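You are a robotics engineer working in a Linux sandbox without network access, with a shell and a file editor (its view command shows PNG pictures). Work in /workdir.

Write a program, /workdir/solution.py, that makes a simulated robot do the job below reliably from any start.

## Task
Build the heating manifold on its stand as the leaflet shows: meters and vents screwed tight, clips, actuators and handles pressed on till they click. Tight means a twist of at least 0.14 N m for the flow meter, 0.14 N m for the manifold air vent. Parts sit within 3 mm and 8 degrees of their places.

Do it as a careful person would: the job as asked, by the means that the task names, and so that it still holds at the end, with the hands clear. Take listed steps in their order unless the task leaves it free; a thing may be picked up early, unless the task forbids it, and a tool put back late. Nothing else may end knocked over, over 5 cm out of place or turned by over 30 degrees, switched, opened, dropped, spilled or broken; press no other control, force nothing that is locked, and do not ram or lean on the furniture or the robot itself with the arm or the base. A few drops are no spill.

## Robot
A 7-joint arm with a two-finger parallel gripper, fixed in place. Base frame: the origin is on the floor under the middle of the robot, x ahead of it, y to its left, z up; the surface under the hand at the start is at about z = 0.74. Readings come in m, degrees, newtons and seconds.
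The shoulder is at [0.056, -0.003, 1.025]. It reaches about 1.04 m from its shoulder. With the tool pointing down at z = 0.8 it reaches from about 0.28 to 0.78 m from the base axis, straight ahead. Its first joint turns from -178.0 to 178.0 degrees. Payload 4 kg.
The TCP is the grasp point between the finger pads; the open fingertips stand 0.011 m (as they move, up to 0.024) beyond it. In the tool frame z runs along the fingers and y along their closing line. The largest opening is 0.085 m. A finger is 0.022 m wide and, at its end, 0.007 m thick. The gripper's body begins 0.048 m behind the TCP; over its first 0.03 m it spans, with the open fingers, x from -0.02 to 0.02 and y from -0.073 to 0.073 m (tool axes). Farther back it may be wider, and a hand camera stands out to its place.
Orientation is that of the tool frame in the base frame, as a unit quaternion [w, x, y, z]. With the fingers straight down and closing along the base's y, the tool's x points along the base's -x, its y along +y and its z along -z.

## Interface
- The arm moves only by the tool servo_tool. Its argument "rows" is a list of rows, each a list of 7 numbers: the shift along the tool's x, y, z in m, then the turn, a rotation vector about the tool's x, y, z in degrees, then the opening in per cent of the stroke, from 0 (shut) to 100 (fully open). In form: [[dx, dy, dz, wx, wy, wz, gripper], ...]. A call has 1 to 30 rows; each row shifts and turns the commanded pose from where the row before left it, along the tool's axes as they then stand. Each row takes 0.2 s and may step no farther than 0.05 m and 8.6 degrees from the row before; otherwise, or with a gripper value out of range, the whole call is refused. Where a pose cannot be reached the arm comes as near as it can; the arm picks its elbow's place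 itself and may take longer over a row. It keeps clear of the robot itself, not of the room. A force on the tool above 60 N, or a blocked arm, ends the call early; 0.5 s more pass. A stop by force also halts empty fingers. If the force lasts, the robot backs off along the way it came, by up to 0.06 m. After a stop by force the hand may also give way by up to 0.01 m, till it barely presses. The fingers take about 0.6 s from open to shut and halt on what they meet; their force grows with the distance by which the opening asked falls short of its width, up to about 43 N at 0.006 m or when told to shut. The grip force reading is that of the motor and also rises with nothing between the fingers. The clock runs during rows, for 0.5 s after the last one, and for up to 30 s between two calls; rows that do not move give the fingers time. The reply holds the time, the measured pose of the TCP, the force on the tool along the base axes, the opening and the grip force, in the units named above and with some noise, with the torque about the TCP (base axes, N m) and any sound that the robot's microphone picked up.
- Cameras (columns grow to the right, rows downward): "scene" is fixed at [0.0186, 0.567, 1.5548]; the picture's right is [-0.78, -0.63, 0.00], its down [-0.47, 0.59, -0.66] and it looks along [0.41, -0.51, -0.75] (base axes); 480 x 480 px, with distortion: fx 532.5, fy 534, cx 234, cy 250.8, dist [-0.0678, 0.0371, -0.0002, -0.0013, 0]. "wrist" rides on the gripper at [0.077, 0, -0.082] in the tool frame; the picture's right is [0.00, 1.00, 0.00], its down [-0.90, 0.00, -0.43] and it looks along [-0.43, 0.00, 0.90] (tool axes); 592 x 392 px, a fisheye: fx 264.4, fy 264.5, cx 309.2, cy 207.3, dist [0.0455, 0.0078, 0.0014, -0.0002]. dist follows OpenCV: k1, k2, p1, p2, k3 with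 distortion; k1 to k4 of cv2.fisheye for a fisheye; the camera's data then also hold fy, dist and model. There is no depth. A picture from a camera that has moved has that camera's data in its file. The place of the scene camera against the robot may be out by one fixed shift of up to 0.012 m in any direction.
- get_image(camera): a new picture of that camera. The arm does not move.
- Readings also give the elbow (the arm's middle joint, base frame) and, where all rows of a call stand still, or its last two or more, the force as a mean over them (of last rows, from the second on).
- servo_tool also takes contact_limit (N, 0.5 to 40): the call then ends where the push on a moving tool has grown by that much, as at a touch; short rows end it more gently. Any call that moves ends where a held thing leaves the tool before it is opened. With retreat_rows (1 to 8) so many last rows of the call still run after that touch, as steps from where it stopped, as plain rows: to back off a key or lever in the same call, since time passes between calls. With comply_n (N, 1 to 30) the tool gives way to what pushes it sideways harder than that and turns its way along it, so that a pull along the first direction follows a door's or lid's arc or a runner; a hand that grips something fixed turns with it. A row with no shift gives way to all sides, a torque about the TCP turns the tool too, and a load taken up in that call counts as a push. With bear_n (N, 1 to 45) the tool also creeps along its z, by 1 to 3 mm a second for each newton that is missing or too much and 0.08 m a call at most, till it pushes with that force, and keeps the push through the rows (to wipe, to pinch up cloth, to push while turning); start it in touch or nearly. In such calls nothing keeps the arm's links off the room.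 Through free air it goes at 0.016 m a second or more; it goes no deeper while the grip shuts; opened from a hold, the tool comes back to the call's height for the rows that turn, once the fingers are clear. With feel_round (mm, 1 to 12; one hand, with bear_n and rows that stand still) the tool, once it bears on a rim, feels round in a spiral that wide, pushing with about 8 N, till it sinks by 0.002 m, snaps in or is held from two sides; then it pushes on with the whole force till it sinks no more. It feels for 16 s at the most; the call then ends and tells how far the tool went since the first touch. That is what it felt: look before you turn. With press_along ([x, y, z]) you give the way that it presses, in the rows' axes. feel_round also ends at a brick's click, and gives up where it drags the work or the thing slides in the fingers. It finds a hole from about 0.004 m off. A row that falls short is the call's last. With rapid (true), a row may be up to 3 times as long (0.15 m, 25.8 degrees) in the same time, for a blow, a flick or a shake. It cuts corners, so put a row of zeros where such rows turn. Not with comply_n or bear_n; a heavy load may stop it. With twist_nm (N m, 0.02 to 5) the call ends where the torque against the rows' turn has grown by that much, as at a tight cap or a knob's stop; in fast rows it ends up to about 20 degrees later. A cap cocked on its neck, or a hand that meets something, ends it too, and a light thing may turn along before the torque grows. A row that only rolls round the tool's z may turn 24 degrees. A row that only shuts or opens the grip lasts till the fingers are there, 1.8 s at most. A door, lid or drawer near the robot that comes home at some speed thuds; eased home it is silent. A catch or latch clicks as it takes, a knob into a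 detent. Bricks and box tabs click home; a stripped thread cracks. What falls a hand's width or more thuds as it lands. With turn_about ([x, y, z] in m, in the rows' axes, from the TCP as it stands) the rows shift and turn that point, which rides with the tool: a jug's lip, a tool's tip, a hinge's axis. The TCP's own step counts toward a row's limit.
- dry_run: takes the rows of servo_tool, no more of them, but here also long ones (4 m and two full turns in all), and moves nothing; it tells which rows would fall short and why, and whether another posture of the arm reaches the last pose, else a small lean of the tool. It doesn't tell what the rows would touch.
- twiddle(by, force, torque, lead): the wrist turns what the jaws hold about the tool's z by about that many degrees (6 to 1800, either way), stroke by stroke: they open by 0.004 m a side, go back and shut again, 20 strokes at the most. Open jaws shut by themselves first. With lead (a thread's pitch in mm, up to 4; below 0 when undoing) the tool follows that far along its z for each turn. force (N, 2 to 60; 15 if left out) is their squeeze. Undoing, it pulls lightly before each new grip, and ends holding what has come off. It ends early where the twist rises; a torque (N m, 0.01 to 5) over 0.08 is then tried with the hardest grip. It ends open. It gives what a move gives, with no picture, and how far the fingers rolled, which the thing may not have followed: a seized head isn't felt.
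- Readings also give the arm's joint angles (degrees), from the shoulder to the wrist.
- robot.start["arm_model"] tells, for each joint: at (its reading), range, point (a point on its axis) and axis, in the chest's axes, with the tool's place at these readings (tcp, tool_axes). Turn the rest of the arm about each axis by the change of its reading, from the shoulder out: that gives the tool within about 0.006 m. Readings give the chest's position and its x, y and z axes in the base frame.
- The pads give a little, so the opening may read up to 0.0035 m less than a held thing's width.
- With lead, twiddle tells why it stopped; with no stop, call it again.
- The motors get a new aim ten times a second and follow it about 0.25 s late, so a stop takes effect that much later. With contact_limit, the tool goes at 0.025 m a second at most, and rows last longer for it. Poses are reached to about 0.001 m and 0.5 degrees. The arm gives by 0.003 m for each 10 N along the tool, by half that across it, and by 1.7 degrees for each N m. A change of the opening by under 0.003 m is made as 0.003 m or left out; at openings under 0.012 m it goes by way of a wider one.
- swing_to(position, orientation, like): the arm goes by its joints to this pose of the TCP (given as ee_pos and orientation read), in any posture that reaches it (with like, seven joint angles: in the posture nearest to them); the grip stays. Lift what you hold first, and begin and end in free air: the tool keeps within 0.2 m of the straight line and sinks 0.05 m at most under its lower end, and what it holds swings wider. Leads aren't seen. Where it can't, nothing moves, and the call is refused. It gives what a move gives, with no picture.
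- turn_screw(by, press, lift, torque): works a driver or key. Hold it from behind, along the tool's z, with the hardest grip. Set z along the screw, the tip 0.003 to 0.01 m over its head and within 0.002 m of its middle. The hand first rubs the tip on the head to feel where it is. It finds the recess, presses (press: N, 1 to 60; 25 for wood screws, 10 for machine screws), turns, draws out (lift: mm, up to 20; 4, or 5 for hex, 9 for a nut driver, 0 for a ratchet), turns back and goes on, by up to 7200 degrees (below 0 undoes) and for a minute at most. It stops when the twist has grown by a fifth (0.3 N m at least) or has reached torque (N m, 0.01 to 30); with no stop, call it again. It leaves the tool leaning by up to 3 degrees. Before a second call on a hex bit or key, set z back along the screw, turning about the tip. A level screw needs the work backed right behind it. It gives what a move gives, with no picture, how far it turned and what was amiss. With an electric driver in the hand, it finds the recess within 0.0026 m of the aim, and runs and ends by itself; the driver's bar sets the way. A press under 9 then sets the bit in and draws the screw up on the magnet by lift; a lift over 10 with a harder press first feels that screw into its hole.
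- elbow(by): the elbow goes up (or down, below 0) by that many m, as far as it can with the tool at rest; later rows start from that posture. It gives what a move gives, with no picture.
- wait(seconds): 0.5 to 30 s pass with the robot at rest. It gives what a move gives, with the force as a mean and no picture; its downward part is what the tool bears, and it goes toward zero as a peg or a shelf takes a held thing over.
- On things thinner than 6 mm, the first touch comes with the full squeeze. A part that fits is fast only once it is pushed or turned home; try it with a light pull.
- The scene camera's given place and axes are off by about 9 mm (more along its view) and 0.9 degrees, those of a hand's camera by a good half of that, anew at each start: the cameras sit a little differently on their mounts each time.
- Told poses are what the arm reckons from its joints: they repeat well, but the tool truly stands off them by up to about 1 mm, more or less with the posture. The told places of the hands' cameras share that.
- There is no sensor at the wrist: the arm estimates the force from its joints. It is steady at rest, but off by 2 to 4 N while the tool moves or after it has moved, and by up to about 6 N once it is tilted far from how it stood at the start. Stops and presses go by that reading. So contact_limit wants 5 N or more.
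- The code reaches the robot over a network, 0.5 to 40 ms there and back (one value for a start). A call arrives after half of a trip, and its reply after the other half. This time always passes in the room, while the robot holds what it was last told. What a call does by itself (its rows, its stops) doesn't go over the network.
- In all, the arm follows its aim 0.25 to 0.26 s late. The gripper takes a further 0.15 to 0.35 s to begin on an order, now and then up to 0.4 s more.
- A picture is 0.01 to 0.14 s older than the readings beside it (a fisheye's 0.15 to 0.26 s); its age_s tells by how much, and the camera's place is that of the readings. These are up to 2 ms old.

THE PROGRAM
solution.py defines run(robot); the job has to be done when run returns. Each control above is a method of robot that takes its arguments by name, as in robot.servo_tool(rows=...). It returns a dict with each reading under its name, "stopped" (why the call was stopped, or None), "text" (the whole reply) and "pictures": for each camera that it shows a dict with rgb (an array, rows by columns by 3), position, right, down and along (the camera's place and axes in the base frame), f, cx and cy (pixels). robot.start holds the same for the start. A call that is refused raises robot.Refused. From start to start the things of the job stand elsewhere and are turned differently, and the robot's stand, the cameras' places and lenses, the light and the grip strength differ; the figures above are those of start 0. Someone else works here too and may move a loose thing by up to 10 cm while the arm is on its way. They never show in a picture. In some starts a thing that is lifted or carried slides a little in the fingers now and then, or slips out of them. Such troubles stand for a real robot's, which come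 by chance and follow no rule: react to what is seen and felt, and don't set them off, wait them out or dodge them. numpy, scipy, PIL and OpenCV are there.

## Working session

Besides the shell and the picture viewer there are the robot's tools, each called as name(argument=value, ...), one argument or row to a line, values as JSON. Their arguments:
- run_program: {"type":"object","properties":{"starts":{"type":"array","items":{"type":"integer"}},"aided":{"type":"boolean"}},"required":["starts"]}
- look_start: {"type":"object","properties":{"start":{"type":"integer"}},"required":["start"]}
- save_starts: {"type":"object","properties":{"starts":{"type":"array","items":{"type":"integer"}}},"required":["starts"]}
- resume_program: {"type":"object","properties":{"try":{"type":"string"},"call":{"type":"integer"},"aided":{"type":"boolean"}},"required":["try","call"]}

Start 0 reads:
time_s: 0.0
ee_pos: [0.4595, -0.0155, 1.0429]
orientation: [0.0, 0.0, 1.0, 0.0]
contact_force: [0.0, 0.0, 0.0]
moment: [0.0, 0.0, 0.0]
gripper_width: 0.0853
gripper_force: 0.1
joint angles: [-50.7, 32.7, -79.2, 90.3, 32.2, 83.9, 149.7]
elbow: [0.192, -0.1782, 1.3821]
chest position: [0.0001, 0.0001, 1.0248]
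chest axes: [[1.0, 0.0, 0.0], [0.0, 1.0, 0.0], [0.0, 0.0, 1.0]]
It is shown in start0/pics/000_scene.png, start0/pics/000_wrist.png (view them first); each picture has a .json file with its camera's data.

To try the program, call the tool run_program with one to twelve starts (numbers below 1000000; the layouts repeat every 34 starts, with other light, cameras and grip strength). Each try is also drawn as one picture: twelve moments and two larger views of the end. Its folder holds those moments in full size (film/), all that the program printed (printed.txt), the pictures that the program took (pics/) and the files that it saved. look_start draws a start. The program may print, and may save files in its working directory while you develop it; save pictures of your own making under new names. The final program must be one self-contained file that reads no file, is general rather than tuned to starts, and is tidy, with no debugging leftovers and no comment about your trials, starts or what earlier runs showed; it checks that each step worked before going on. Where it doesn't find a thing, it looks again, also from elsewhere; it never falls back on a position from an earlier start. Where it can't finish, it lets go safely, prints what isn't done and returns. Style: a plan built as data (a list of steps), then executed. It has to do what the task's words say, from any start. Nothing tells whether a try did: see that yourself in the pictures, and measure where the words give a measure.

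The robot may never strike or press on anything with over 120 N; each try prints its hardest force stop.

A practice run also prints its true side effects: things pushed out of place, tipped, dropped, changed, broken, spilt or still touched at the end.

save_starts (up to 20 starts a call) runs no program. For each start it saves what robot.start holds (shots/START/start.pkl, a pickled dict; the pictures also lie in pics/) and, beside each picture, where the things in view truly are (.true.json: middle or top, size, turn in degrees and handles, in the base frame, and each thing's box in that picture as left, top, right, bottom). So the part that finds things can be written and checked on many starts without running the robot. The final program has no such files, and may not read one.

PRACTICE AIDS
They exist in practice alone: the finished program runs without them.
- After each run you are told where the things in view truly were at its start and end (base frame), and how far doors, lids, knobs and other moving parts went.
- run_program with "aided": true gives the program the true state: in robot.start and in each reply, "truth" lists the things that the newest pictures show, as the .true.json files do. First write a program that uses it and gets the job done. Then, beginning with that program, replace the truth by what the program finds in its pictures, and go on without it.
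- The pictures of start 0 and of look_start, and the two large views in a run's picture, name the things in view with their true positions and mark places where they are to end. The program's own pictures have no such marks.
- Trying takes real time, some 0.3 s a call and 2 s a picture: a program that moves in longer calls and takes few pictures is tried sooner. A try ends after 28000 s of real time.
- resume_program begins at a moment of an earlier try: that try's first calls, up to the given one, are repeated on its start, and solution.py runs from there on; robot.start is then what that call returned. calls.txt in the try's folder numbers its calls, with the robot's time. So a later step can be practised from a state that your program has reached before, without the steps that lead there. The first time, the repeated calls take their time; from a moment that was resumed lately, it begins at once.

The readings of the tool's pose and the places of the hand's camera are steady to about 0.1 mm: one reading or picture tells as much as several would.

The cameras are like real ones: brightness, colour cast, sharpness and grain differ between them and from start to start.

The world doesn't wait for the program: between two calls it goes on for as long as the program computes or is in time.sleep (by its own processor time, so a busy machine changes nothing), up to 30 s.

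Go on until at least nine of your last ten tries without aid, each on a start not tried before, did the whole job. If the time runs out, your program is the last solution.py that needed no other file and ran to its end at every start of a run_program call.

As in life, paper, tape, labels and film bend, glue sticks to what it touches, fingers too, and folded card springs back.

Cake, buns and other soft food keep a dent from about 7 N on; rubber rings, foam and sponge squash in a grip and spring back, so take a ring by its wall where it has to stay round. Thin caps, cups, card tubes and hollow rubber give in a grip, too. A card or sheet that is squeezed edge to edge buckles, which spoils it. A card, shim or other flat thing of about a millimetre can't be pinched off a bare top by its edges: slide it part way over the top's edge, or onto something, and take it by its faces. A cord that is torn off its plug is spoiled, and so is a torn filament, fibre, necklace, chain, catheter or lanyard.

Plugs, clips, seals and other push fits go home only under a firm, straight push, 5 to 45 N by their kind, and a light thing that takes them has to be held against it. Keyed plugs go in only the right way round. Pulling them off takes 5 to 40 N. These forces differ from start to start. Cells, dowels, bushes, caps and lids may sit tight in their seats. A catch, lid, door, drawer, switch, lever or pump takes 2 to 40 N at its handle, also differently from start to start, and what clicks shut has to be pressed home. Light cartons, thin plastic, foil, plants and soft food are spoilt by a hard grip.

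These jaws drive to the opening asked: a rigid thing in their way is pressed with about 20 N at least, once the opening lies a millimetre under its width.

```bash
cd /workdir; ls -laR . | head -50; cat start0/pics/*.json; nproc; free -g; python3 -c "import cv2, scipy, numpy; print(cv2.__version__, scipy.__version__, numpy.__version__)"; pip list 2>/dev/null
```

```text
.:
total 16
drwxr-xr-x  4 agent agent 4096 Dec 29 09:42 .
drwxr-xr-x 22 root  root  4096 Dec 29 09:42 ..
drwxr-xr-x  2 agent agent 4096 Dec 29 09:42 pics
drwxr-xr-x  3 agent agent 4096 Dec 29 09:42 start0

./pics:
total 8
drwxr-xr-x 2 agent agent 4096 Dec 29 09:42 .
drwxr-xr-x 4 agent agent 4096 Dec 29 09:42 ..

./start0:
total 12
drwxr-xr-x 3 agent agent 4096 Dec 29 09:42 .
drwxr-xr-x 4 agent agent 4096 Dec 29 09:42 ..
drwxr-xr-x 2 agent agent 4096 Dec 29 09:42 pics

./start0/pics:
total 696
drwxr-xr-x 2 agent agent   4096 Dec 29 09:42 .
drwxr-xr-x 3 agent agent   4096 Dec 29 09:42 ..
-rw-r--r-- 1 agent agent    278 Jan  1  1970 000_scene.json
-rw-r--r-- 1 agent agent 342066 Jan  1  1970 000_scene.png
-rw-r--r-- 1 agent agent    270 Jan  1  1970 000_wrist.json
-rw-r--r-- 1 agent agent 348287 Jan  1  1970 000_wrist.png
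{"position": [0.0186, 0.567, 1.5548], "right": [-0.7805, -0.6252, 0.0], "down": [-0.4709, 0.5879, -0.6578], "along": [0.4112, -0.5134, -0.7532], "f": 532.5, "cx": 234.0, "cy": 250.8, "fy": 534.0, "dist": [-0.0678, 0.0371, -0.0002, -0.0013, 0], "model": "radial", "age_s": 0.022}{"position": [0.3824, -0.0165, 1.1243], "right": [-0.001, 1.0, 0.0001], "down": [0.9027, 0.0007, 0.4301], "along": [0.4301, 0.0005, -0.9027], "f": 264.4, "cx": 309.2, "cy": 207.3, "fy": 264.5, "dist": [0.0455, 0.0078, 0.0014, -0.0002], "model": "fisheye", "age_s": 0.18}2
               total        used        free      shared  buff/cache   available
Mem:               3           0           3           0           0           3
Swap:              0           0           0
4.12.0 1.16.1 2.3.5
```

View /workdir/start0/pics/000_scene.png

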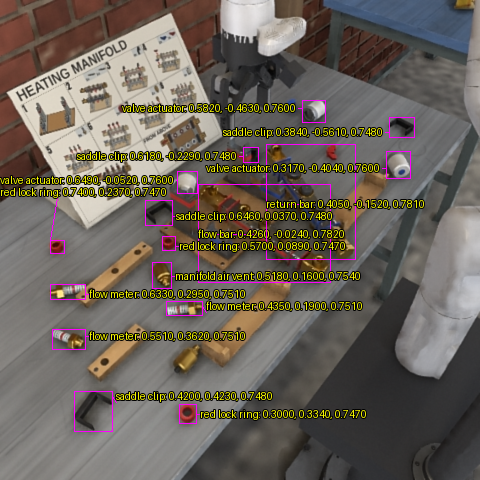

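View /workdir/start0/pics/000_wrist.png

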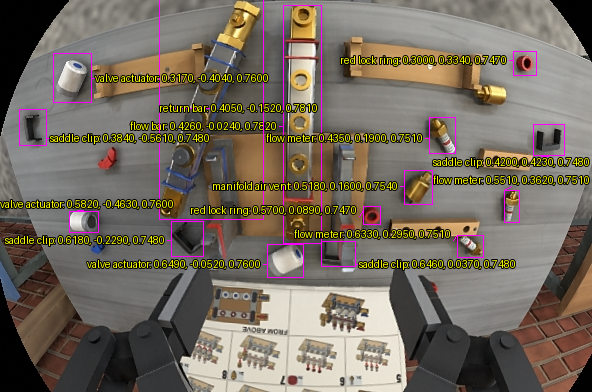

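save_starts(
  starts=[0,1,2,3,4,5,6,7,8,9,10,11,12,13,14,15,16,17,18,19],
)

```text
shots/0: start.pkl, pics/000_scene.true.json, pics/000_wrist.true.json
shots/1: start.pkl, pics/000_scene.true.json, pics/000_wrist.true.json
shots/2: start.pkl, pics/000_scene.true.json, pics/000_wrist.true.json
shots/3: start.pkl, pics/000_scene.true.json, pics/000_wrist.true.json
shots/4: start.pkl, pics/000_scene.true.json, pics/000_wrist.true.json
shots/5: start.pkl, pics/000_scene.true.json, pics/000_wrist.true.json
shots/6: start.pkl, pics/000_scene.true.json, pics/000_wrist.true.json
shots/7: start.pkl, pics/000_scene.true.json, pics/000_wrist.true.json
shots/8: start.pkl, pics/000_scene.true.json, pics/000_wrist.true.json
shots/9: start.pkl, pics/000_scene.true.json, pics/000_wrist.true.json
shots/10: start.pkl, pics/000_scene.true.json, pics/000_wrist.true.json
shots/11: start.pkl, pics/000_scene.true.json, pics/000_wrist.true.json
shots/12: start.pkl, pics/000_scene.true.json, pics/000_wrist.true.json
shots/13: start.pkl, pics/000_scene.true.json, pics/000_wrist.true.json
shots/14: start.pkl, pics/000_scene.true.json, pics/000_wrist.true.json
shots/15: start.pkl, pics/000_scene.true.json, pics/000_wrist.true.json
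shots/16: start.pkl, pics/000_scene.true.json, pics/000_wrist.true.json
shots/17: start.pkl, pics/000_scene.true.json, pics/000_wrist.true.json
shots/18: start.pkl, pics/000_scene.true.json, pics/000_wrist.true.json
shots/19: start.pkl, pics/000_scene.true.json, pics/000_wrist.true.json
```

look_start(
  start=1,
)

```text
time_s: 0.0
ee_pos: [0.4166, 0.1003, 1.0704]
orientation: [0.001, 0.001, 1.0, -0.001]
contact_force: [0.0, 0.0, 0.0]
moment: [0.0, 0.0, 0.0]
gripper_width: 0.085
gripper_force: 0.0
joint angles: [-33.7, 18.7, -66.4, 91.3, 17.4, 81.3, 145.7]
elbow: [0.1621, -0.079, 1.425]
chest position: [0.0001, 0.0, 1.0248]
chest axes: [[1.0, 0.0, 0.0], [0.0, 1.0, 0.0], [0.0, 0.0, 1.0]]
pictures: runs/002_start1/pics/000_scene.png, runs/002_start1/pics/000_wrist.png
```

```bash
cd /workdir; ls -R shots/0 runs; cat shots/0/pics/000_wrist.true.json; echo; cat shots/0/pics/000_scene.true.json; python3 -c "
import pickle
d=pickle.load(open('shots/0/start.pkl','rb'))
for k,v in d.items():
    if k!='pictures': print(k, v)
for k,v in d['pictures'].items():
    print(k, {a:(b if a!='rgb' else b.shape) for a,b in v.items()})
"
```

```text
runs:
002_start1

runs/002_start1:
pics

runs/002_start1/pics:
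000_scene.json
000_scene.png
000_wrist.json
000_wrist.png

shots/0:
pics
start.pkl

shots/0/pics:
000_scene.json
000_scene.png
000_scene.true.json
000_wrist.json
000_wrist.png
000_wrist.true.json
{"time_s": 0.0, "things": [{"name": "flow bar", "centre": [0.426, -0.024, 0.782], "size": [0.305, 0.04, 0.073], "yaw": 178.0, "tilt": 5, "foot_top_z": [0.732, 0.833], "box": [283, 5, 321, 243]}, {"name": "return bar", "centre": [0.405, -0.152, 0.781], "size": [0.305, 0.04, 0.073], "yaw": -25.0, "tilt": 5, "foot_top_z": [0.731, 0.832], "box": [159, -2, 263, 219]}, {"name": "red lock ring", "centre": [0.3, 0.334, 0.747], "size": [0.025, 0.025, 0.014], "yaw": 1.0, "tilt": 0, "foot_top_z": [0.74, 0.754], "box": [513, 51, 536, 75]}, {"name": "red lock ring", "centre": [0.74, 0.237, 0.747], "size": [0.025, 0.025, 0.014], "yaw": 74.0, "tilt": 0, "foot_top_z": [0.74, 0.754]}, {"name": "red lock ring", "centre": [0.57, 0.089, 0.747], "size": [0.025, 0.025, 0.014], "yaw": -113.0, "tilt": 0, "foot_top_z": [0.74, 0.754], "box": [363, 206, 380, 224]}, {"name": "saddle clip", "centre": [0.646, 0.037, 0.748], "size": [0.016, 0.051, 0.036], "yaw": -9.0, "tilt": 90, "foot_top_z": [0.74, 0.756], "box": [321, 241, 355, 266]}, {"name": "saddle clip", "centre": [0.42, 0.423, 0.748], "size": [0.016, 0.051, 0.036], "yaw": 11.0, "tilt": 90, "foot_top_z": [0.74, 0.756], "box": [533, 124, 564, 155]}, {"name": "saddle clip", "centre": [0.384, -0.561, 0.748], "size": [0.016, 0.051, 0.036], "yaw": -99.0, "tilt": 90, "foot_top_z": [0.74, 0.756], "box": [19, 109, 46, 145]}, {"name": "saddle clip", "centre": [0.618, -0.229, 0.748], "size": [0.016, 0.051, 0.036], "yaw": -56.0, "tilt": 90, "foot_top_z": [0.74, 0.756], "box": [171, 221, 203, 256]}, {"name": "flow meter", "centre": [0.633, 0.295, 0.751], "size": [0.028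, 0.024, 0.064], "yaw": -34.0, "tilt": 97, "foot_top_z": [0.735, 0.767], "box": [457, 235, 483, 257]}, {"name": "valve actuator", "centre": [0.582, -0.463, 0.76], "size": [0.04, 0.04, 0.05], "yaw": -92.0, "tilt": 90, "foot_top_z": [0.74, 0.78], "box": [69, 211, 98, 232]}, {"name": "flow meter", "centre": [0.435, 0.19, 0.751], "size": [0.028, 0.024, 0.064], "yaw": 133.0, "tilt": 97, "foot_top_z": [0.735, 0.767], "box": [429, 117, 455, 153]}, {"name": "valve actuator", "centre": [0.649, -0.052, 0.76], "size": [0.04, 0.04, 0.05], "yaw": 122.0, "tilt": 90, "foot_top_z": [0.74, 0.78], "box": [267, 244, 303, 277]}, {"name": "flow meter", "centre": [0.551, 0.362, 0.751], "size": [0.028, 0.024, 0.064], "yaw": 102.0, "tilt": 97, "foot_top_z": [0.735, 0.767], "box": [504, 190, 519, 222]}, {"name": "valve actuator", "centre": [0.317, -0.404, 0.76], "size": [0.04, 0.04, 0.05], "yaw": 136.0, "tilt": 90, "foot_top_z": [0.74, 0.78], "box": [53, 53, 91, 102]}, {"name": "manifold air vent", "centre": [0.518, 0.16, 0.754], "size": [0.029, 0.029, 0.058], "yaw": 153.0, "tilt": 90, "foot_top_z": [0.74, 0.769], "box": [404, 170, 432, 204]}]}
{"time_s": 0.0, "things": [{"name": "flow bar", "centre": [0.426, -0.024, 0.782], "size": [0.305, 0.04, 0.073], "yaw": 178.0, "tilt": 5, "foot_top_z": [0.732, 0.833], "box": [198, 184, 330, 282]}, {"name": "return bar", "centre": [0.405, -0.152, 0.781], "size": [0.305, 0.04, 0.073], "yaw": -25.0, "tilt": 5, "foot_top_z": [0.731, 0.832], "box": [266, 144, 355, 259]}, {"name": "red lock ring", "centre": [0.3, 0.334, 0.747], "size": [0.025, 0.025, 0.014], "yaw": 1.0, "tilt": 0, "foot_top_z": [0.74, 0.754], "box": [179, 404, 196, 423]}, {"name": "red lock ring", "centre": [0.74, 0.237, 0.747], "size": [0.025, 0.025, 0.014], "yaw": 74.0, "tilt": 0, "foot_top_z":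 [0.74, 0.754], "box": [50, 240, 64, 253]}, {"name": "red lock ring", "centre": [0.57, 0.089, 0.747], "size": [0.025, 0.025, 0.014], "yaw": -113.0, "tilt": 0, "foot_top_z": [0.74, 0.754], "box": [162, 236, 175, 250]}, {"name": "saddle clip", "centre": [0.646, 0.037, 0.748], "size": [0.016, 0.051, 0.036], "yaw": -9.0, "tilt": 90, "foot_top_z": [0.74, 0.756], "box": [145, 200, 172, 225]}, {"name": "saddle clip", "centre": [0.42, 0.423, 0.748], "size": [0.016, 0.051, 0.036], "yaw": 11.0, "tilt": 90, "foot_top_z": [0.74, 0.756], "box": [74, 391, 112, 431]}, {"name": "saddle clip", "centre": [0.384, -0.561, 0.748], "size": [0.016, 0.051, 0.036], "yaw": -99.0, "tilt": 90, "foot_top_z": [0.74, 0.756], "box": [389, 117, 414, 137]}, {"name": "saddle clip", "centre": [0.618, -0.229, 0.748], "size": [0.016, 0.051, 0.036], "yaw": -56.0, "tilt": 90, "foot_top_z": [0.74, 0.756], "box": [243, 147, 258, 162]}, {"name": "flow meter", "centre": [0.633, 0.295, 0.751], "size": [0.028, 0.024, 0.064], "yaw": -34.0, "tilt": 97, "foot_top_z": [0.735, 0.767], "box": [50, 284, 85, 299]}, {"name": "valve actuator", "centre": [0.582, -0.463, 0.76], "size": [0.04, 0.04, 0.05], "yaw": -92.0, "tilt": 90, "foot_top_z": [0.74, 0.78], "box": [302, 100, 325, 122]}, {"name": "flow meter", "centre": [0.435, 0.19, 0.751], "size": [0.028, 0.024, 0.064], "yaw": 133.0, "tilt": 97, "foot_top_z": [0.735, 0.767], "box": [166, 301, 202, 315]}, {"name": "valve actuator", "centre": [0.649, -0.052, 0.76], "size": [0.04, 0.04, 0.05], "yaw": 122.0, "tilt": 90, "foot_top_z": [0.74, 0.78], "box": [177, 171, 197, 193]}, {"name": "flow meter", "centre": [0.551, 0.362, 0.751], "size": [0.028, 0.024, 0.064], "yaw": 102.0, "tilt": 97, "foot_top_z": [0.735, 0.767], "box": [52, 329, 85, 349]}, {"name": "valve actuator", "centre":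 [0.317, -0.404, 0.76], "size": [0.04, 0.04, 0.05], "yaw": 136.0, "tilt": 90, "foot_top_z": [0.74, 0.78], "box": [386, 151, 410, 178]}, {"name": "manifold air vent", "centre": [0.518, 0.16, 0.754], "size": [0.029, 0.029, 0.058], "yaw": 153.0, "tilt": 90, "foot_top_z": [0.74, 0.769], "box": [152, 262, 171, 288]}]}stopped None
text time_s: 0.0
ee_pos: [0.4595, -0.0155, 1.0429]
orientation: [0.0, 0.0, 1.0, 0.0]
contact_force: [0.0, 0.0, 0.0]
moment: [0.0, 0.0, 0.0]
gripper_width: 0.0853
gripper_force: 0.1
joint angles: [-50.7, 32.7, -79.2, 90.3, 32.2, 83.9, 149.7]
elbow: [0.192, -0.1782, 1.3821]
chest position: [0.0001, 0.0001, 1.0248]
chest axes: [[1.0, 0.0, 0.0], [0.0, 1.0, 0.0], [0.0, 0.0, 1.0]]
time_s 0.0
ee_pos [0.4595, -0.0155, 1.0429]
orientation [0.0, 0.0, 1.0, 0.0]
contact_force [0.0, 0.0, 0.0]
moment [0.0, 0.0, 0.0]
gripper_width 0.0853
gripper_force 0.1
joint angles [-50.7, 32.7, -79.2, 90.3, 32.2, 83.9, 149.7]
elbow [0.192, -0.1782, 1.3821]
chest position [0.0001, 0.0001, 1.0248]
chest axes [[1.0, 0.0, 0.0], [0.0, 1.0, 0.0], [0.0, 0.0, 1.0]]
arm_model {'at': [-50.7, 32.67, -79.2, 90.32, 32.24, 83.91, 149.65], 'range': [[-175.0, 175.0], [-126.0, 126.0], [-175.0, 175.0], [2.0, 145.0], [-175.0, 175.0], [-117.0, 117.0], [-175.0, 175.0]], 'point': [[0.06, 0.0, -0.1284], [0.0558, -0.0034, 0.0], [0.1228, -0.0953, 0.1771], [0.1924, -0.1784, 0.3576], [0.3688, -0.0688, 0.3389], [0.4596, -0.0154, 0.3277], [0.4596, -0.0153, 0.1603]], 'axis': [[0.0, 0.0, 1.0], [0.7738, 0.6334, 0.0], [-0.3419, 0.4177, -0.8418], [-0.3788, 0.7585, 0.5303], [-0.8581, -0.5025, 0.1057], [-0.5053, 0.8629, -0.0002], [-0.0004, 0.0, 1.0]], 'slides': [False, False, False, False, False, False, False], 'tcp': [0.4596, -0.0153, 0.0182], 'tool_axes': [[-1.0, 0.0, -0.0004], [-0.0001, 1.0, 0.0], [0.0004, 0.0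, -1.0]]}
scene {'position': array([0.0186, 0.567 , 1.5548]), 'right': array([-0.7805, -0.6252,  0.    ]), 'down': array([-0.4709,  0.5879, -0.6578]), 'along': array([ 0.4112, -0.5134, -0.7532]), 'f': 532.5, 'cx': 234.0, 'cy': 250.8, 'fy': 534.0, 'dist': array([-0.0678,  0.0371, -0.0002, -0.0013,  0.    ]), 'model': 'radial', 'age_s': 0.022, 'rgb': (480, 480, 3)}
wrist {'position': array([ 0.3824, -0.0165,  1.1243]), 'right': array([-1.e-03,  1.e+00,  1.e-04]), 'down': array([9.027e-01, 7.000e-04, 4.301e-01]), 'along': array([ 4.301e-01,  5.000e-04, -9.027e-01]), 'f': 264.4, 'cx': 309.2, 'cy': 207.3, 'fy': 264.5, 'dist': array([ 0.0455,  0.0078,  0.0014, -0.0002]), 'model': 'fisheye', 'age_s': 0.18, 'rgb': (392, 592, 3)}
```

View /workdir/runs/002_start1/pics/000_scene.png

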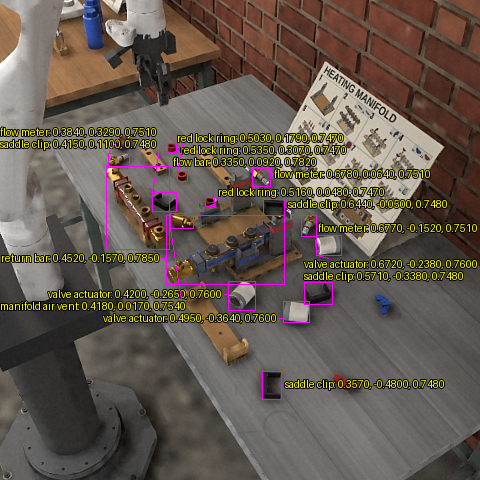

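View /workdir/tmp/s0.png

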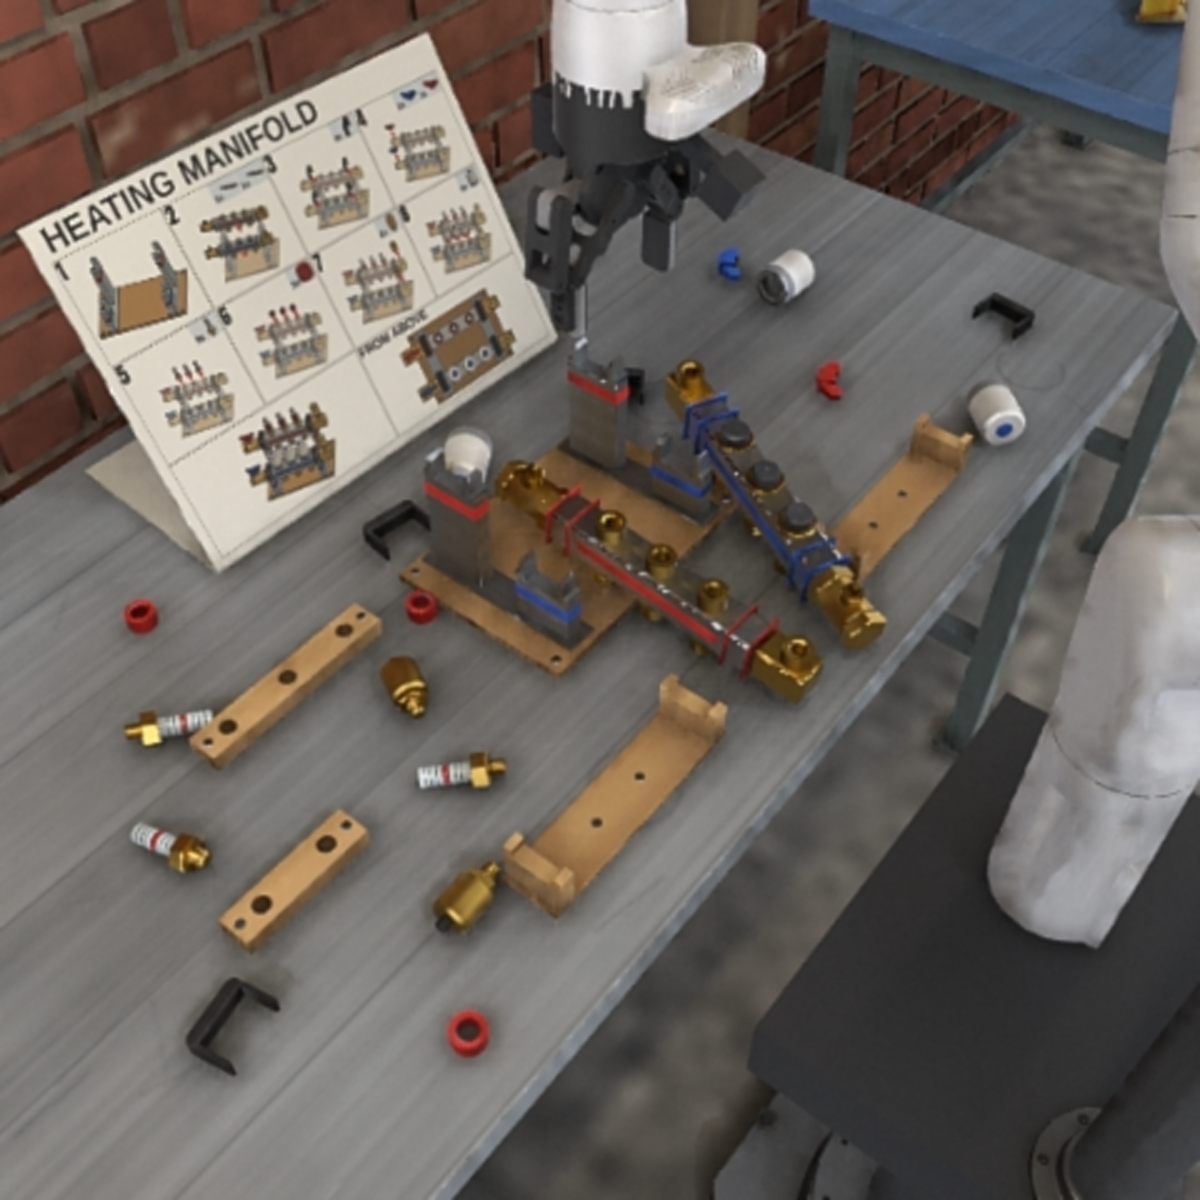

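View /workdir/tmp/w0.png

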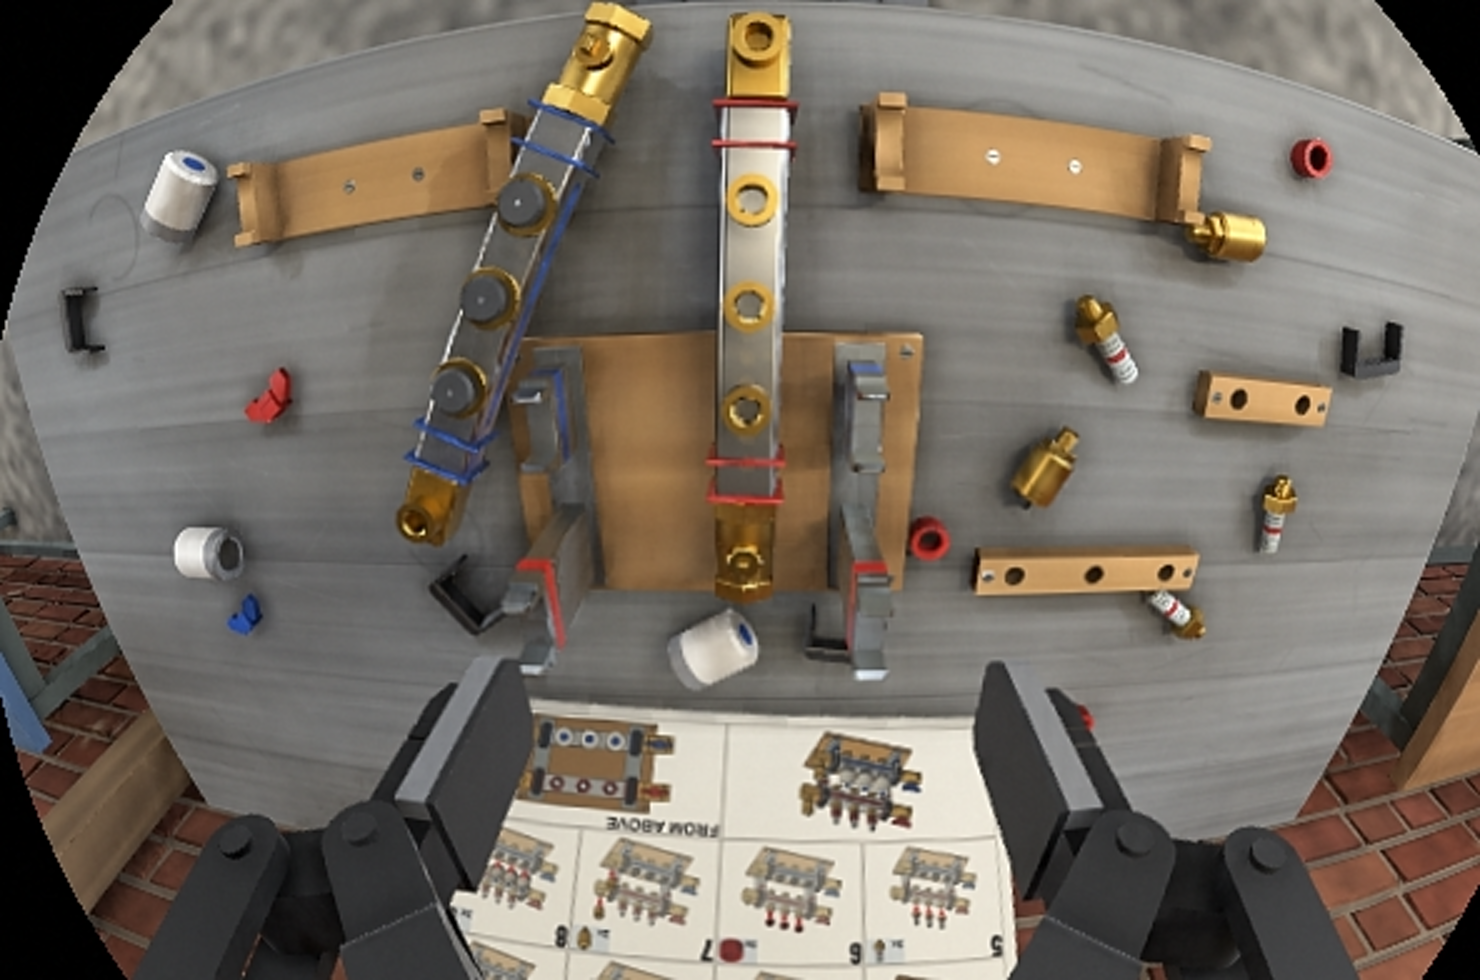

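save_starts(
  starts=[20,21,22,23,24,25,26,27,28,29,30,31,32,33],
)

```text
shots/20: start.pkl, pics/000_scene.true.json, pics/000_wrist.true.json
shots/21: start.pkl, pics/000_scene.true.json, pics/000_wrist.true.json
shots/22: start.pkl, pics/000_scene.true.json, pics/000_wrist.true.json
shots/23: start.pkl, pics/000_scene.true.json, pics/000_wrist.true.json
shots/24: start.pkl, pics/000_scene.true.json, pics/000_wrist.true.json
shots/25: start.pkl, pics/000_scene.true.json, pics/000_wrist.true.json
shots/26: start.pkl, pics/000_scene.true.json, pics/000_wrist.true.json
shots/27: start.pkl, pics/000_scene.true.json, pics/000_wrist.true.json
shots/28: start.pkl, pics/000_scene.true.json, pics/000_wrist.true.json
shots/29: start.pkl, pics/000_scene.true.json, pics/000_wrist.true.json
shots/30: start.pkl, pics/000_scene.true.json, pics/000_wrist.true.json
shots/31: start.pkl, pics/000_scene.true.json, pics/000_wrist.true.json
shots/32: start.pkl, pics/000_scene.true.json, pics/000_wrist.true.json
shots/33: start.pkl, pics/000_scene.true.json, pics/000_wrist.true.json
```

```bash
cd /workdir; python3 -c "
import cv2,numpy as np
ims=[cv2.imread(f'shots/{s}/pics/000_scene.png') for s in range(1,13)]
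cv2.imwrite('tmp/m.png',np.vstack([np.hstack(ims[i*4:i*4+4]) for i in range(3)]))
"
```

```text
(no output)
```

View /workdir/tmp/m.png

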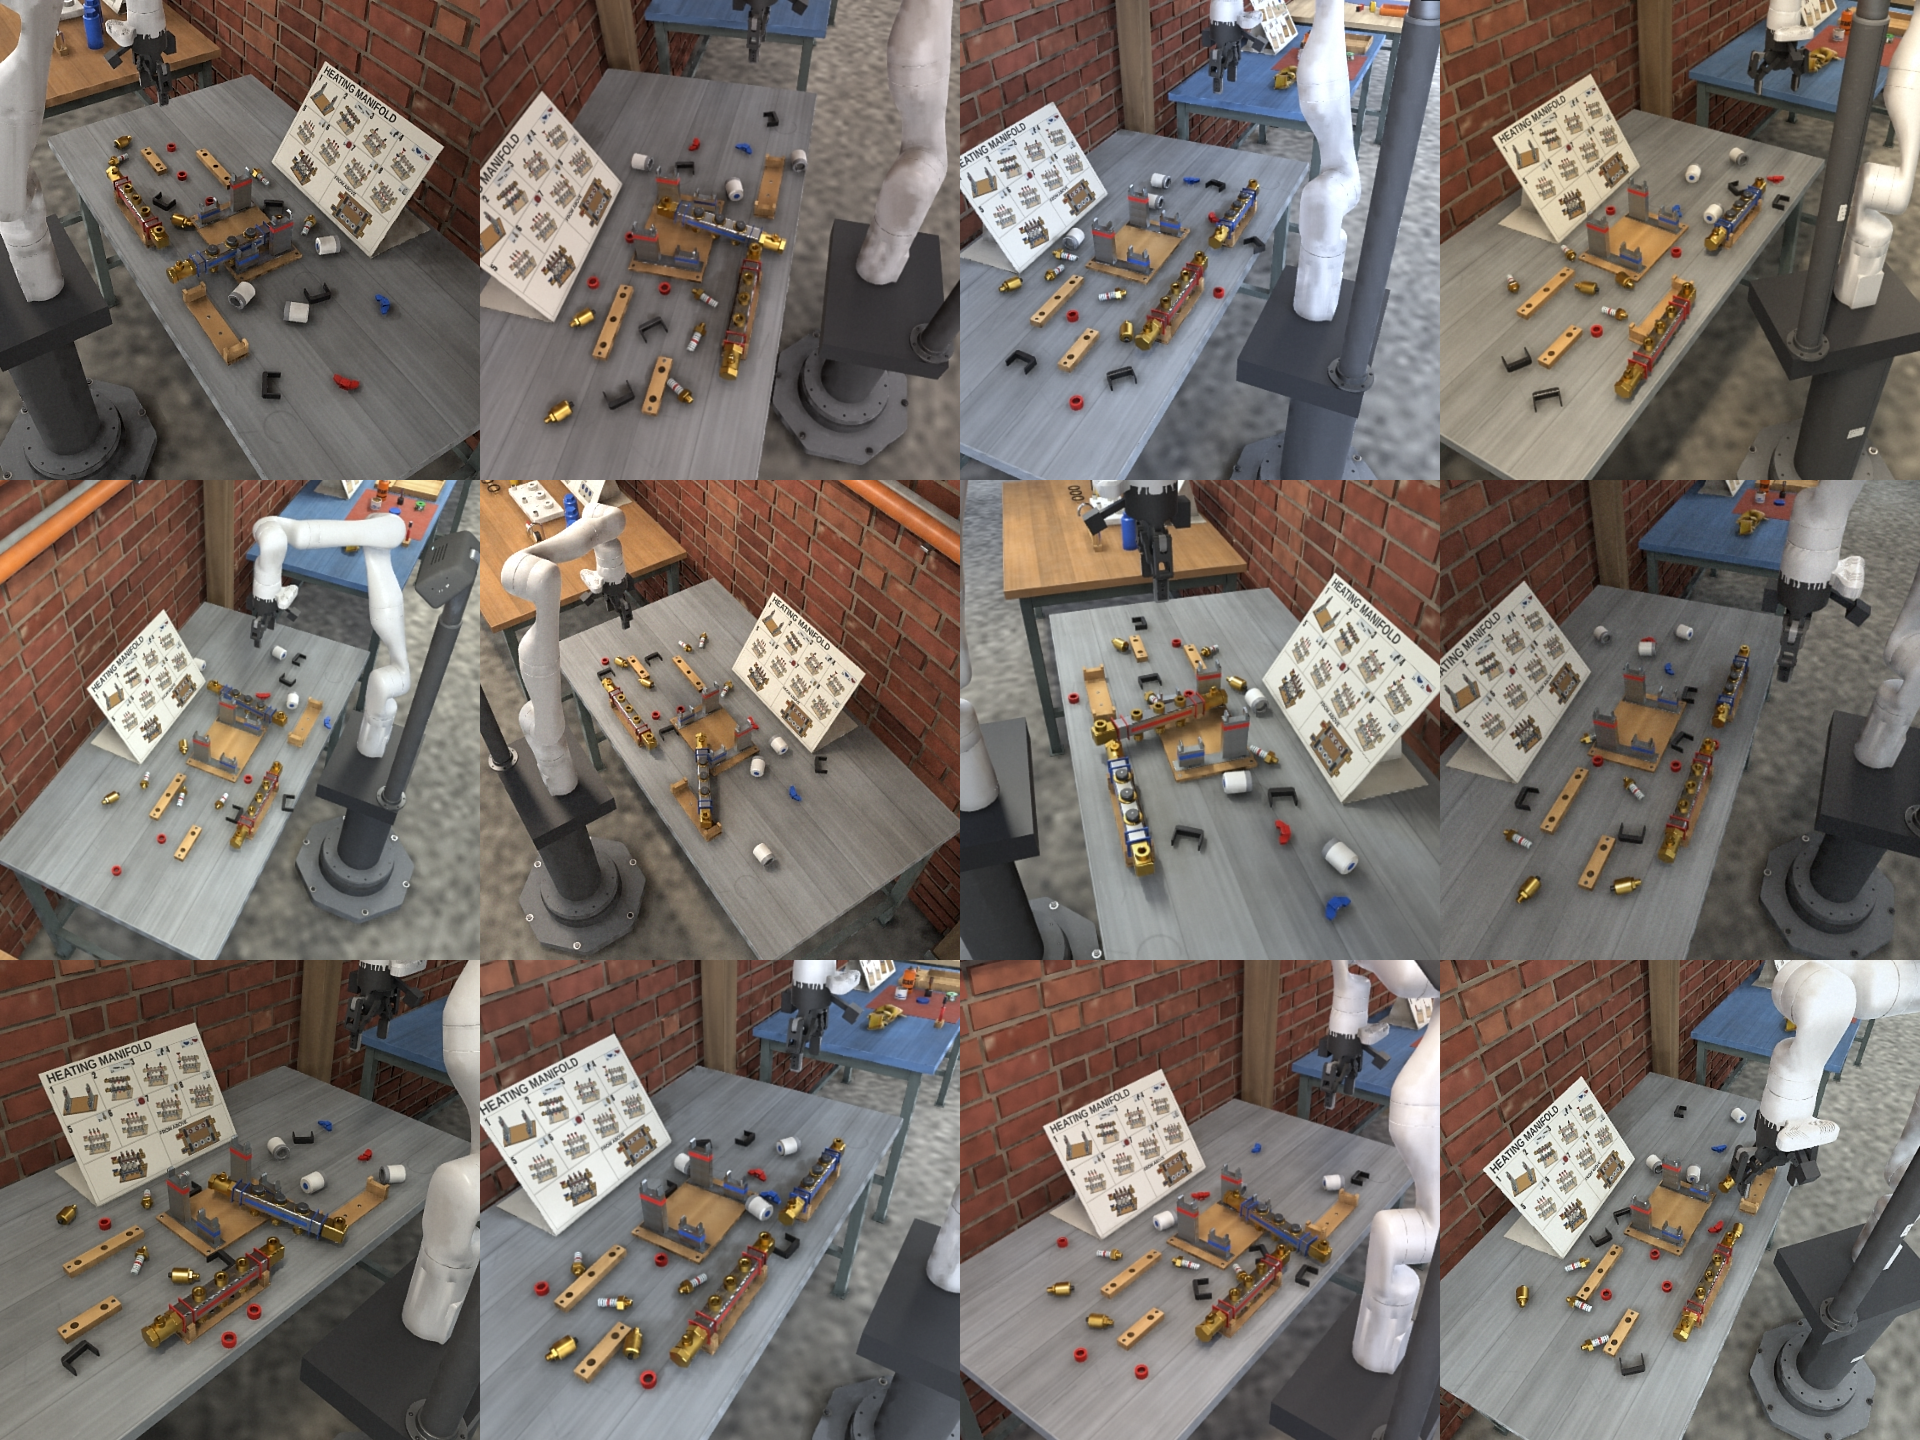

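```bash
cd /workdir; cat > tmp/stats.py <<'E'
import json,collections,numpy as np,pickle
allt=collections.defaultdict(list)
for s in range(34):
    seen={}
    for c in ('scene','wrist'):
        for t in json.load(open(f'shots/{s}/pics/000_{c}.true.json'))['things']:
            seen[(t['name'],tuple(t['centre']))]=t
    cnt=collections.Counter(k[0] for k in seen)
    d=pickle.load(open(f'shots/{s}/start.pkl','rb'))
    print(s,d['ee_pos'],d['chest position'],list(cnt.values()),[(t['centre'],t['yaw'],t['tilt']) for t in seen.values() if 'bar' in t['name']])
    for k,t in seen.items(): allt[k[0]].append(t)
for n,l in allt.items():
    c=np.array([t['centre'] for t in l])
    print(n,len(l),c.min(0),c.max(0),collections.Counter((t['tilt'],tuple(t['size'])) for t in l).most_common(8), set(k for t in l for k in t))
E
python3 tmp/stats.py
```

```text
0 [0.4595, -0.0155, 1.0429] [0.0001, 0.0001, 1.0248] [1, 1, 3, 4, 3, 3, 1] [([0.426, -0.024, 0.782], 178.0, 5), ([0.405, -0.152, 0.781], -25.0, 5)]
1 [0.4166, 0.1003, 1.0704] [0.0001, 0.0, 1.0248] [1, 1, 3, 4, 3, 3, 1] [([0.335, 0.092, 0.782], -90.0, 0), ([0.452, -0.157, 0.785], 2.0, 0)]
2 [0.4006, -0.2755, 1.0828] [-0.0002, -0.0, 1.0248] [1, 1, 3, 4, 3, 3, 1] [([0.335, 0.192, 0.782], -90.0, 0), ([0.424, -0.008, 0.784], -5.0, 8)]
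3 [0.3816, -0.2559, 1.126] [-0.0001, -0.0001, 1.0249] [1, 1, 3, 4, 3, 3, 1] [([0.335, 0.142, 0.782], -90.0, 0), ([0.335, -0.238, 0.782], -90.0, 0)]
4 [0.4565, 0.0629, 1.0766] [0.0, -0.0001, 1.0247] [1, 1, 3, 4, 3, 3, 1] [([0.008, 0.471, 0.776], -41.0, 0), ([0.37, 0.174, 0.782], -45.0, 0)]
5 [0.417, 0.0817, 1.1288] [0.0, 0.0, 1.0248] [1, 1, 3, 4, 3, 3, 1] [([0.285, 0.392, 0.782], -90.0, 0), ([0.488, 0.034, 0.776], 171.0, 0)]
6 [0.3874, 0.1881, 1.0795] [-0.0001, -0.0, 1.0248] [1, 1, 3, 4, 3, 3, 1] [([0.335, 0.092, 0.782], -90.0, 0), ([0.4, -0.236, 0.776], -120.0, 0)]
7 [0.4219, -0.0365, 1.1431] [0.0001, -0.0, 1.0248] [1, 1, 3, 4, 3, 3, 1] [([0.449, 0.08, 0.785], -168.0, 0), ([0.335, -0.138, 0.782], -90.0, 0)]
8 [0.2987, 0.229, 1.1268] [0.0001, 0.0001, 1.0248] [1, 1, 3, 4, 3, 3, 1] [([0.435, 0.292, 0.782], -90.0, 0), ([0.435, -0.088, 0.782], -90.0, 0)]
9 [0.4231, -0.2504, 1.0716] [0.0001, 0.0, 1.0248] [1, 1, 3, 4, 3, 3, 1] [([0.335, 0.242, 0.782], -90.0, 0), ([0.425, 0.003, 0.782], -162.0, 5)]
10 [0.4458, -0.1125, 1.0496] [-0.0, 0.0001, 1.0249] [1, 1, 3, 4, 3, 3, 1] [([0.385, 0.292, 0.782], -90.0, 0), ([0.385, -0.088, 0.782], -90.0, 0)]
11 [0.3395, -0.31, 1.0883] [-0.0002, 0.0001, 1.0249] [1, 1, 3, 4, 3, 3, 1] [([0.335, 0.042, 0.782], -90.0, 0), ([0.41, -0.191, 0.782], 174.0, 5)]
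12 [0.0565, 0.3718, 1.1328] [-0.0001, 0.0, 1.0247] [1, 1, 3, 4, 3, 3, 1] [([0.101, 0.443, 0.782], -45.0, 0), ([0.463, 0.154, 0.776], -58.0, 0)]
13 [0.4158, -0.1958, 1.141] [0.0001, -0.0002, 1.0247] [1, 1, 3, 4, 3, 3, 1] [([0.285, 0.242, 0.782], -90.0, 0), ([0.285, -0.138, 0.782], -90.0, 0)]
14 [0.3468, -0.3018, 1.093] [0.0001, 0.0, 1.0247] [1, 1, 3, 4, 3, 3, 1] [([0.335, 0.192, 0.782], -90.0, 0), ([0.335, -0.188, 0.782], -90.0, 0)]
15 [0.1967, 0.3213, 1.1064] [0.0, -0.0002, 1.0249] [1, 1, 3, 4, 3, 3, 1] [([0.285, 0.492, 0.782], -90.0, 0), ([0.529, -0.004, 0.776], -8.0, 0)]
16 [0.4403, -0.1331, 1.0882] [-0.0003, -0.0001, 1.0247] [1, 1, 3, 4, 3, 3, 1] [([0.335, 0.292, 0.782], -90.0, 0), ([0.405, -0.256, 0.776], 85.0, 0)]
17 [0.4293, 0.1647, 1.119] [-0.0, 0.0, 1.0247] [1, 1, 3, 4, 3, 3, 1] [([0.385, 0.092, 0.782], -90.0, 0), ([0.342, -0.398, 0.776], 88.0, 0)]
18 [0.4192, -0.3461, 1.0869] [-0.0002, 0.0001, 1.0248] [1, 1, 3, 4, 3, 3, 1] [([0.335, 0.192, 0.782], -90.0, 0), ([0.335, -0.188, 0.782], -90.0, 0)]
19 [0.4536, 0.0754, 1.061] [0.0002, -0.0001, 1.0248] [1, 1, 3, 4, 3, 3, 1] [([0.335, 0.192, 0.782], -90.0, 0), ([0.335, -0.188, 0.782], -90.0, 0)]
20 [0.2008, 0.3903, 1.0485] [-0.0001, -0.0002, 1.0247] [1, 1, 3, 4, 3, 3, 1] [([0.172, 0.372, 0.782], -45.0, 0), ([0.441, 0.104, 0.782], -45.0, 0)]
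21 [0.4576, -0.0463, 1.0934] [0.0, 0.0001, 1.0246] [1, 1, 3, 4, 3, 3, 1] [([0.208, 0.408, 0.782], -45.0, 0), ([0.476, 0.139, 0.782], -45.0, 0)]
22 [0.4743, 0.1556, 1.126] [-0.0, -0.0, 1.0249] [1, 1, 3, 4, 3, 3, 1] [([0.291, 0.234, 0.776], -89.0, 0), ([0.335, -0.188, 0.782], -90.0, 0)]
23 [0.5208, -0.1738, 1.0396] [-0.0, 0.0, 1.0248] [1, 1, 3, 4, 3, 3, 1] [([0.335, 0.192, 0.782], -90.0, 0), ([0.335, -0.188, 0.782], -90.0, 0)]
24 [0.3852, 0.2509, 1.1217] [-0.0001, 0.0, 1.0249] [1, 1, 3, 4, 3, 3, 1] [([0.208, 0.337, 0.782], -45.0, 0), ([0.476, 0.068, 0.782], -45.0, 0)]
25 [0.4031, -0.1299, 1.1014] [-0.0002, 0.0001, 1.0246] [1, 1, 3, 4, 3, 3, 1] [([0.276, 0.222, 0.776], -93.0, 0), ([0.335, -0.188, 0.782], -90.0, 0)]
26 [0.4647, 0.1785, 1.14] [0.0001, -0.0002, 1.0248] [1, 1, 3, 4, 3, 3, 1] [([0.285, 0.092, 0.782], -90.0, 0), ([0.285, -0.288, 0.782], -90.0, 0)]
27 [0.4527, 0.0808, 1.1076] [-0.0001, -0.0001, 1.0248] [1, 1, 3, 4, 3, 3, 1] [([0.243, 0.372, 0.782], -45.0, 0), ([0.512, 0.104, 0.782], -45.0, 0)]
28 [0.3406, 0.16, 1.1282] [0.0001, -0.0001, 1.0247] [1, 1, 3, 4, 3, 3, 1] [([0.137, 0.408, 0.782], -45.0, 0), ([0.516, 0.181, 0.776], -138.0, 0)]
29 [0.1846, 0.3278, 1.1209] [0.0001, 0.0001, 1.0248] [1, 1, 3, 4, 3, 3, 1] [([0.137, 0.408, 0.782], -45.0, 0), ([0.406, 0.139, 0.782], -45.0, 0)]
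30 [0.2137, -0.4078, 1.0854] [0.0001, 0.0001, 1.0249] [1, 1, 3, 4, 3, 3, 1] [([0.372, -0.102, 0.782], -135.0, 0), ([0.093, -0.564, 0.776], 138.0, 0)]
31 [0.4504, -0.0947, 1.1339] [0.0001, -0.0001, 1.0247] [1, 1, 3, 4, 3, 3, 1] [([0.208, 0.408, 0.782], -45.0, 0), ([0.476, 0.139, 0.782], -45.0, 0)]
32 [0.2084, -0.3122, 1.1067] [-0.0002, 0.0, 1.0249] [1, 1, 3, 4, 3, 3, 1] [([0.335, 0.142, 0.782], -90.0, 0), ([0.335, -0.238, 0.782], -90.0, 0)]
33 [0.4564, 0.056, 1.1136] [-0.0, -0.0001, 1.0246] [1, 1, 3, 4, 3, 3, 1] [([0.208, 0.337, 0.782], -45.0, 0), ([0.476, 0.068, 0.782], -45.0, 0)]
flow bar 34 [ 0.008 -0.102  0.776] [0.449 0.492 0.785] [((0, (0.305, 0.04, 0.073)), 33), ((5, (0.305, 0.04, 0.073)), 1)] {'box', 'name', 'foot_top_z', 'centre', 'size', 'tilt', 'yaw'}
return bar 34 [ 0.093 -0.564  0.776] [0.529 0.181 0.785] [((0, (0.305, 0.04, 0.073)), 30), ((5, (0.305, 0.04, 0.073)), 3), ((8, (0.305, 0.04, 0.073)), 1)] {'box', 'name', 'foot_top_z', 'centre', 'size', 'tilt', 'yaw'}
red lock ring 102 [ 0.    -0.36   0.747] [0.808 0.751 0.747] [((0, (0.025, 0.025, 0.014)), 102)] {'box', 'name', 'foot_top_z', 'centre', 'size', 'tilt', 'yaw'}
saddle clip 136 [-0.064 -0.62   0.748] [0.88  0.755 0.758] [((90, (0.016, 0.051, 0.036)), 135), ((0, (0.016, 0.051, 0.036)), 1)] {'box', 'name', 'foot_top_z', 'centre', 'size', 'tilt', 'yaw'}
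flow meter 102 [-0.07  -0.442  0.749] [0.74  0.783 0.776] [((97, (0.028, 0.024, 0.064)), 91), ((82, (0.028, 0.024, 0.064)), 4), ((85, (0.028, 0.024, 0.064)), 3), ((84, (0.028, 0.024, 0.064)), 1), ((0, (0.028, 0.024, 0.064)), 1), ((86, (0.028, 0.024, 0.064)), 1), ((104, (0.028, 0.024, 0.064)), 1)] {'box', 'name', 'foot_top_z', 'centre', 'size', 'tilt', 'yaw'}
valve actuator 102 [-0.011 -0.782  0.76 ] [0.88 0.47 0.76] [((90, (0.04, 0.04, 0.05)), 102)] {'box', 'name', 'foot_top_z', 'centre', 'size', 'tilt', 'yaw'}
manifold air vent 34 [ 0.027 -0.204  0.754] [0.786 0.767 0.755] [((90, (0.029, 0.029, 0.058)), 34)] {'box', 'name', 'foot_top_z', 'centre', 'size', 'tilt', 'yaw'}
```

```bash
cd /workdir; mkdir -p dev; cat > dev/base.py <<'E'
import numpy as np, cv2, pickle, json
from scipy.spatial.transform import Rotation as Rot

def unit(v):
    v=np.asarray(v,float); return v/np.linalg.norm(v)
def quat_R(q): return Rot.from_quat([q[1],q[2],q[3],q[0]]).as_matrix()
def R_quat(R):
    x,y,z,w=Rot.from_matrix(R).as_quat(); return [w,x,y,z]
def rot(axis,deg): return Rot.from_rotvec(unit(axis)*np.radians(deg)).as_matrix()
DOWN=np.array([[-1,0,0],[0,1,0],[0,0,-1.]])
def down(yaw): return rot([0,0,1],yaw)@DOWN

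class Cam:
    def __init__(s,p):
        s.p=p; s.rgb=p.get('rgb'); s.pos=np.array(p['position'],float)
        R=np.array([p['right'],p['down'],p['along']],float).T
        u,_,v=np.linalg.svd(R); s.R=u@v
        s.fx,s.fy,s.cx,s.cy=p['f'],p.get('fy',p['f']),p['cx'],p['cy']
        s.k=np.array(p['dist'],float); s.fish=p['model']=='fisheye'
    def project(s,P):
        P=np.asarray(P,float); c=(P-s.pos)@s.R
        x,y,z=c[...,0],c[...,1],c[...,2]
        if s.fish:
            r=np.hypot(x,y)+1e-12; t=np.arctan2(r,z); t2=t*t; k=s.k
            d=t*(1+t2*(k[0]+t2*(k[1]+t2*(k[2]+t2*k[3]))))/r
            return np.stack([s.fx*x*d+s.cx,s.fy*y*d+s.cy],-1)
        x=x/z;y=y/z;r2=x*x+y*y;k=s.k
        d=1+r2*(k[0]+r2*(k[1]+r2*k[4]))
        return np.stack([s.fx*(x*d+2*k[2]*x*y+k[3]*(r2+2*x*x))+s.cx,s.fy*(y*d+k[2]*(r2+2*y*y)+2*k[3]*x*y)+s.cy],-1)
    def ray(s,uv):
        uv=np.asarray(uv,float); x=(uv[...,0]-s.cx)/s.fx; y=(uv[...,1]-s.cy)/s.fy; k=s.k
        if s.fish:
            d=np.hypot(x,y)+1e-12; t=d.copy()
            for _ in range(12):
                t2=t*t; t=d/(1+t2*(k[0]+t2*(k[1]+t2*(k[2]+t2*k[3]))))
            c=np.stack([np.sin(t)*x/d,np.sin(t)*y/d,np.cos(t)],-1)
        else:
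            a,b=x.copy(),y.copy()
            for _ in range(10):
                r2=a*a+b*b; d=1+r2*(k[0]+r2*(k[1]+r2*k[4]))
                a,b=(x-2*k[2]*a*b-k[3]*(r2+2*a*a))/d,(y-k[2]*(r2+2*b*b)-2*k[3]*a*b)/d
            c=np.stack([a,b,np.ones_like(a)],-1); c/=np.linalg.norm(c,axis=-1,keepdims=True)
        return c@s.R.T
    def onz(s,uv,z):
        r=s.ray(uv); return s.pos+r*((z-s.pos[2])/r[...,2])[...,None]
E
python3 -c "
from dev.base import *
d=pickle.load(open('shots/0/start.pkl','rb'))
c=Cam(d['pictures']['scene'])
for uv in [(218,572),(556,340),(403,575),(558,672),(560,450),(720,520)]: print(c.onz((np.array(uv)+.5)/2.5-.5,0.74))
for uv in [(18,232),(428,33)]:
  for z in (0.9,0.95,1.0): print(c.onz(np.array(uv)/2.5,z))
"
```

```text
[0.74558792 0.15754356 0.74      ]
[ 0.72597587 -0.26845291  0.74      ]
[0.62036767 0.06194833 0.74      ]
[0.45162003 0.06144051 0.74      ]
[ 0.61736655 -0.14266381  0.74      ]
[ 0.44976246 -0.1593389   0.74      ]
[1.06688576 0.07226351 0.9       ]
[0.98683951 0.11004119 0.95      ]
[0.90679325 0.14781887 1.        ]
[ 1.04530308 -0.44165865  0.9       ]
[ 0.96690486 -0.36463829  0.95      ]
[ 0.88850664 -0.28761793  1.        ]
```

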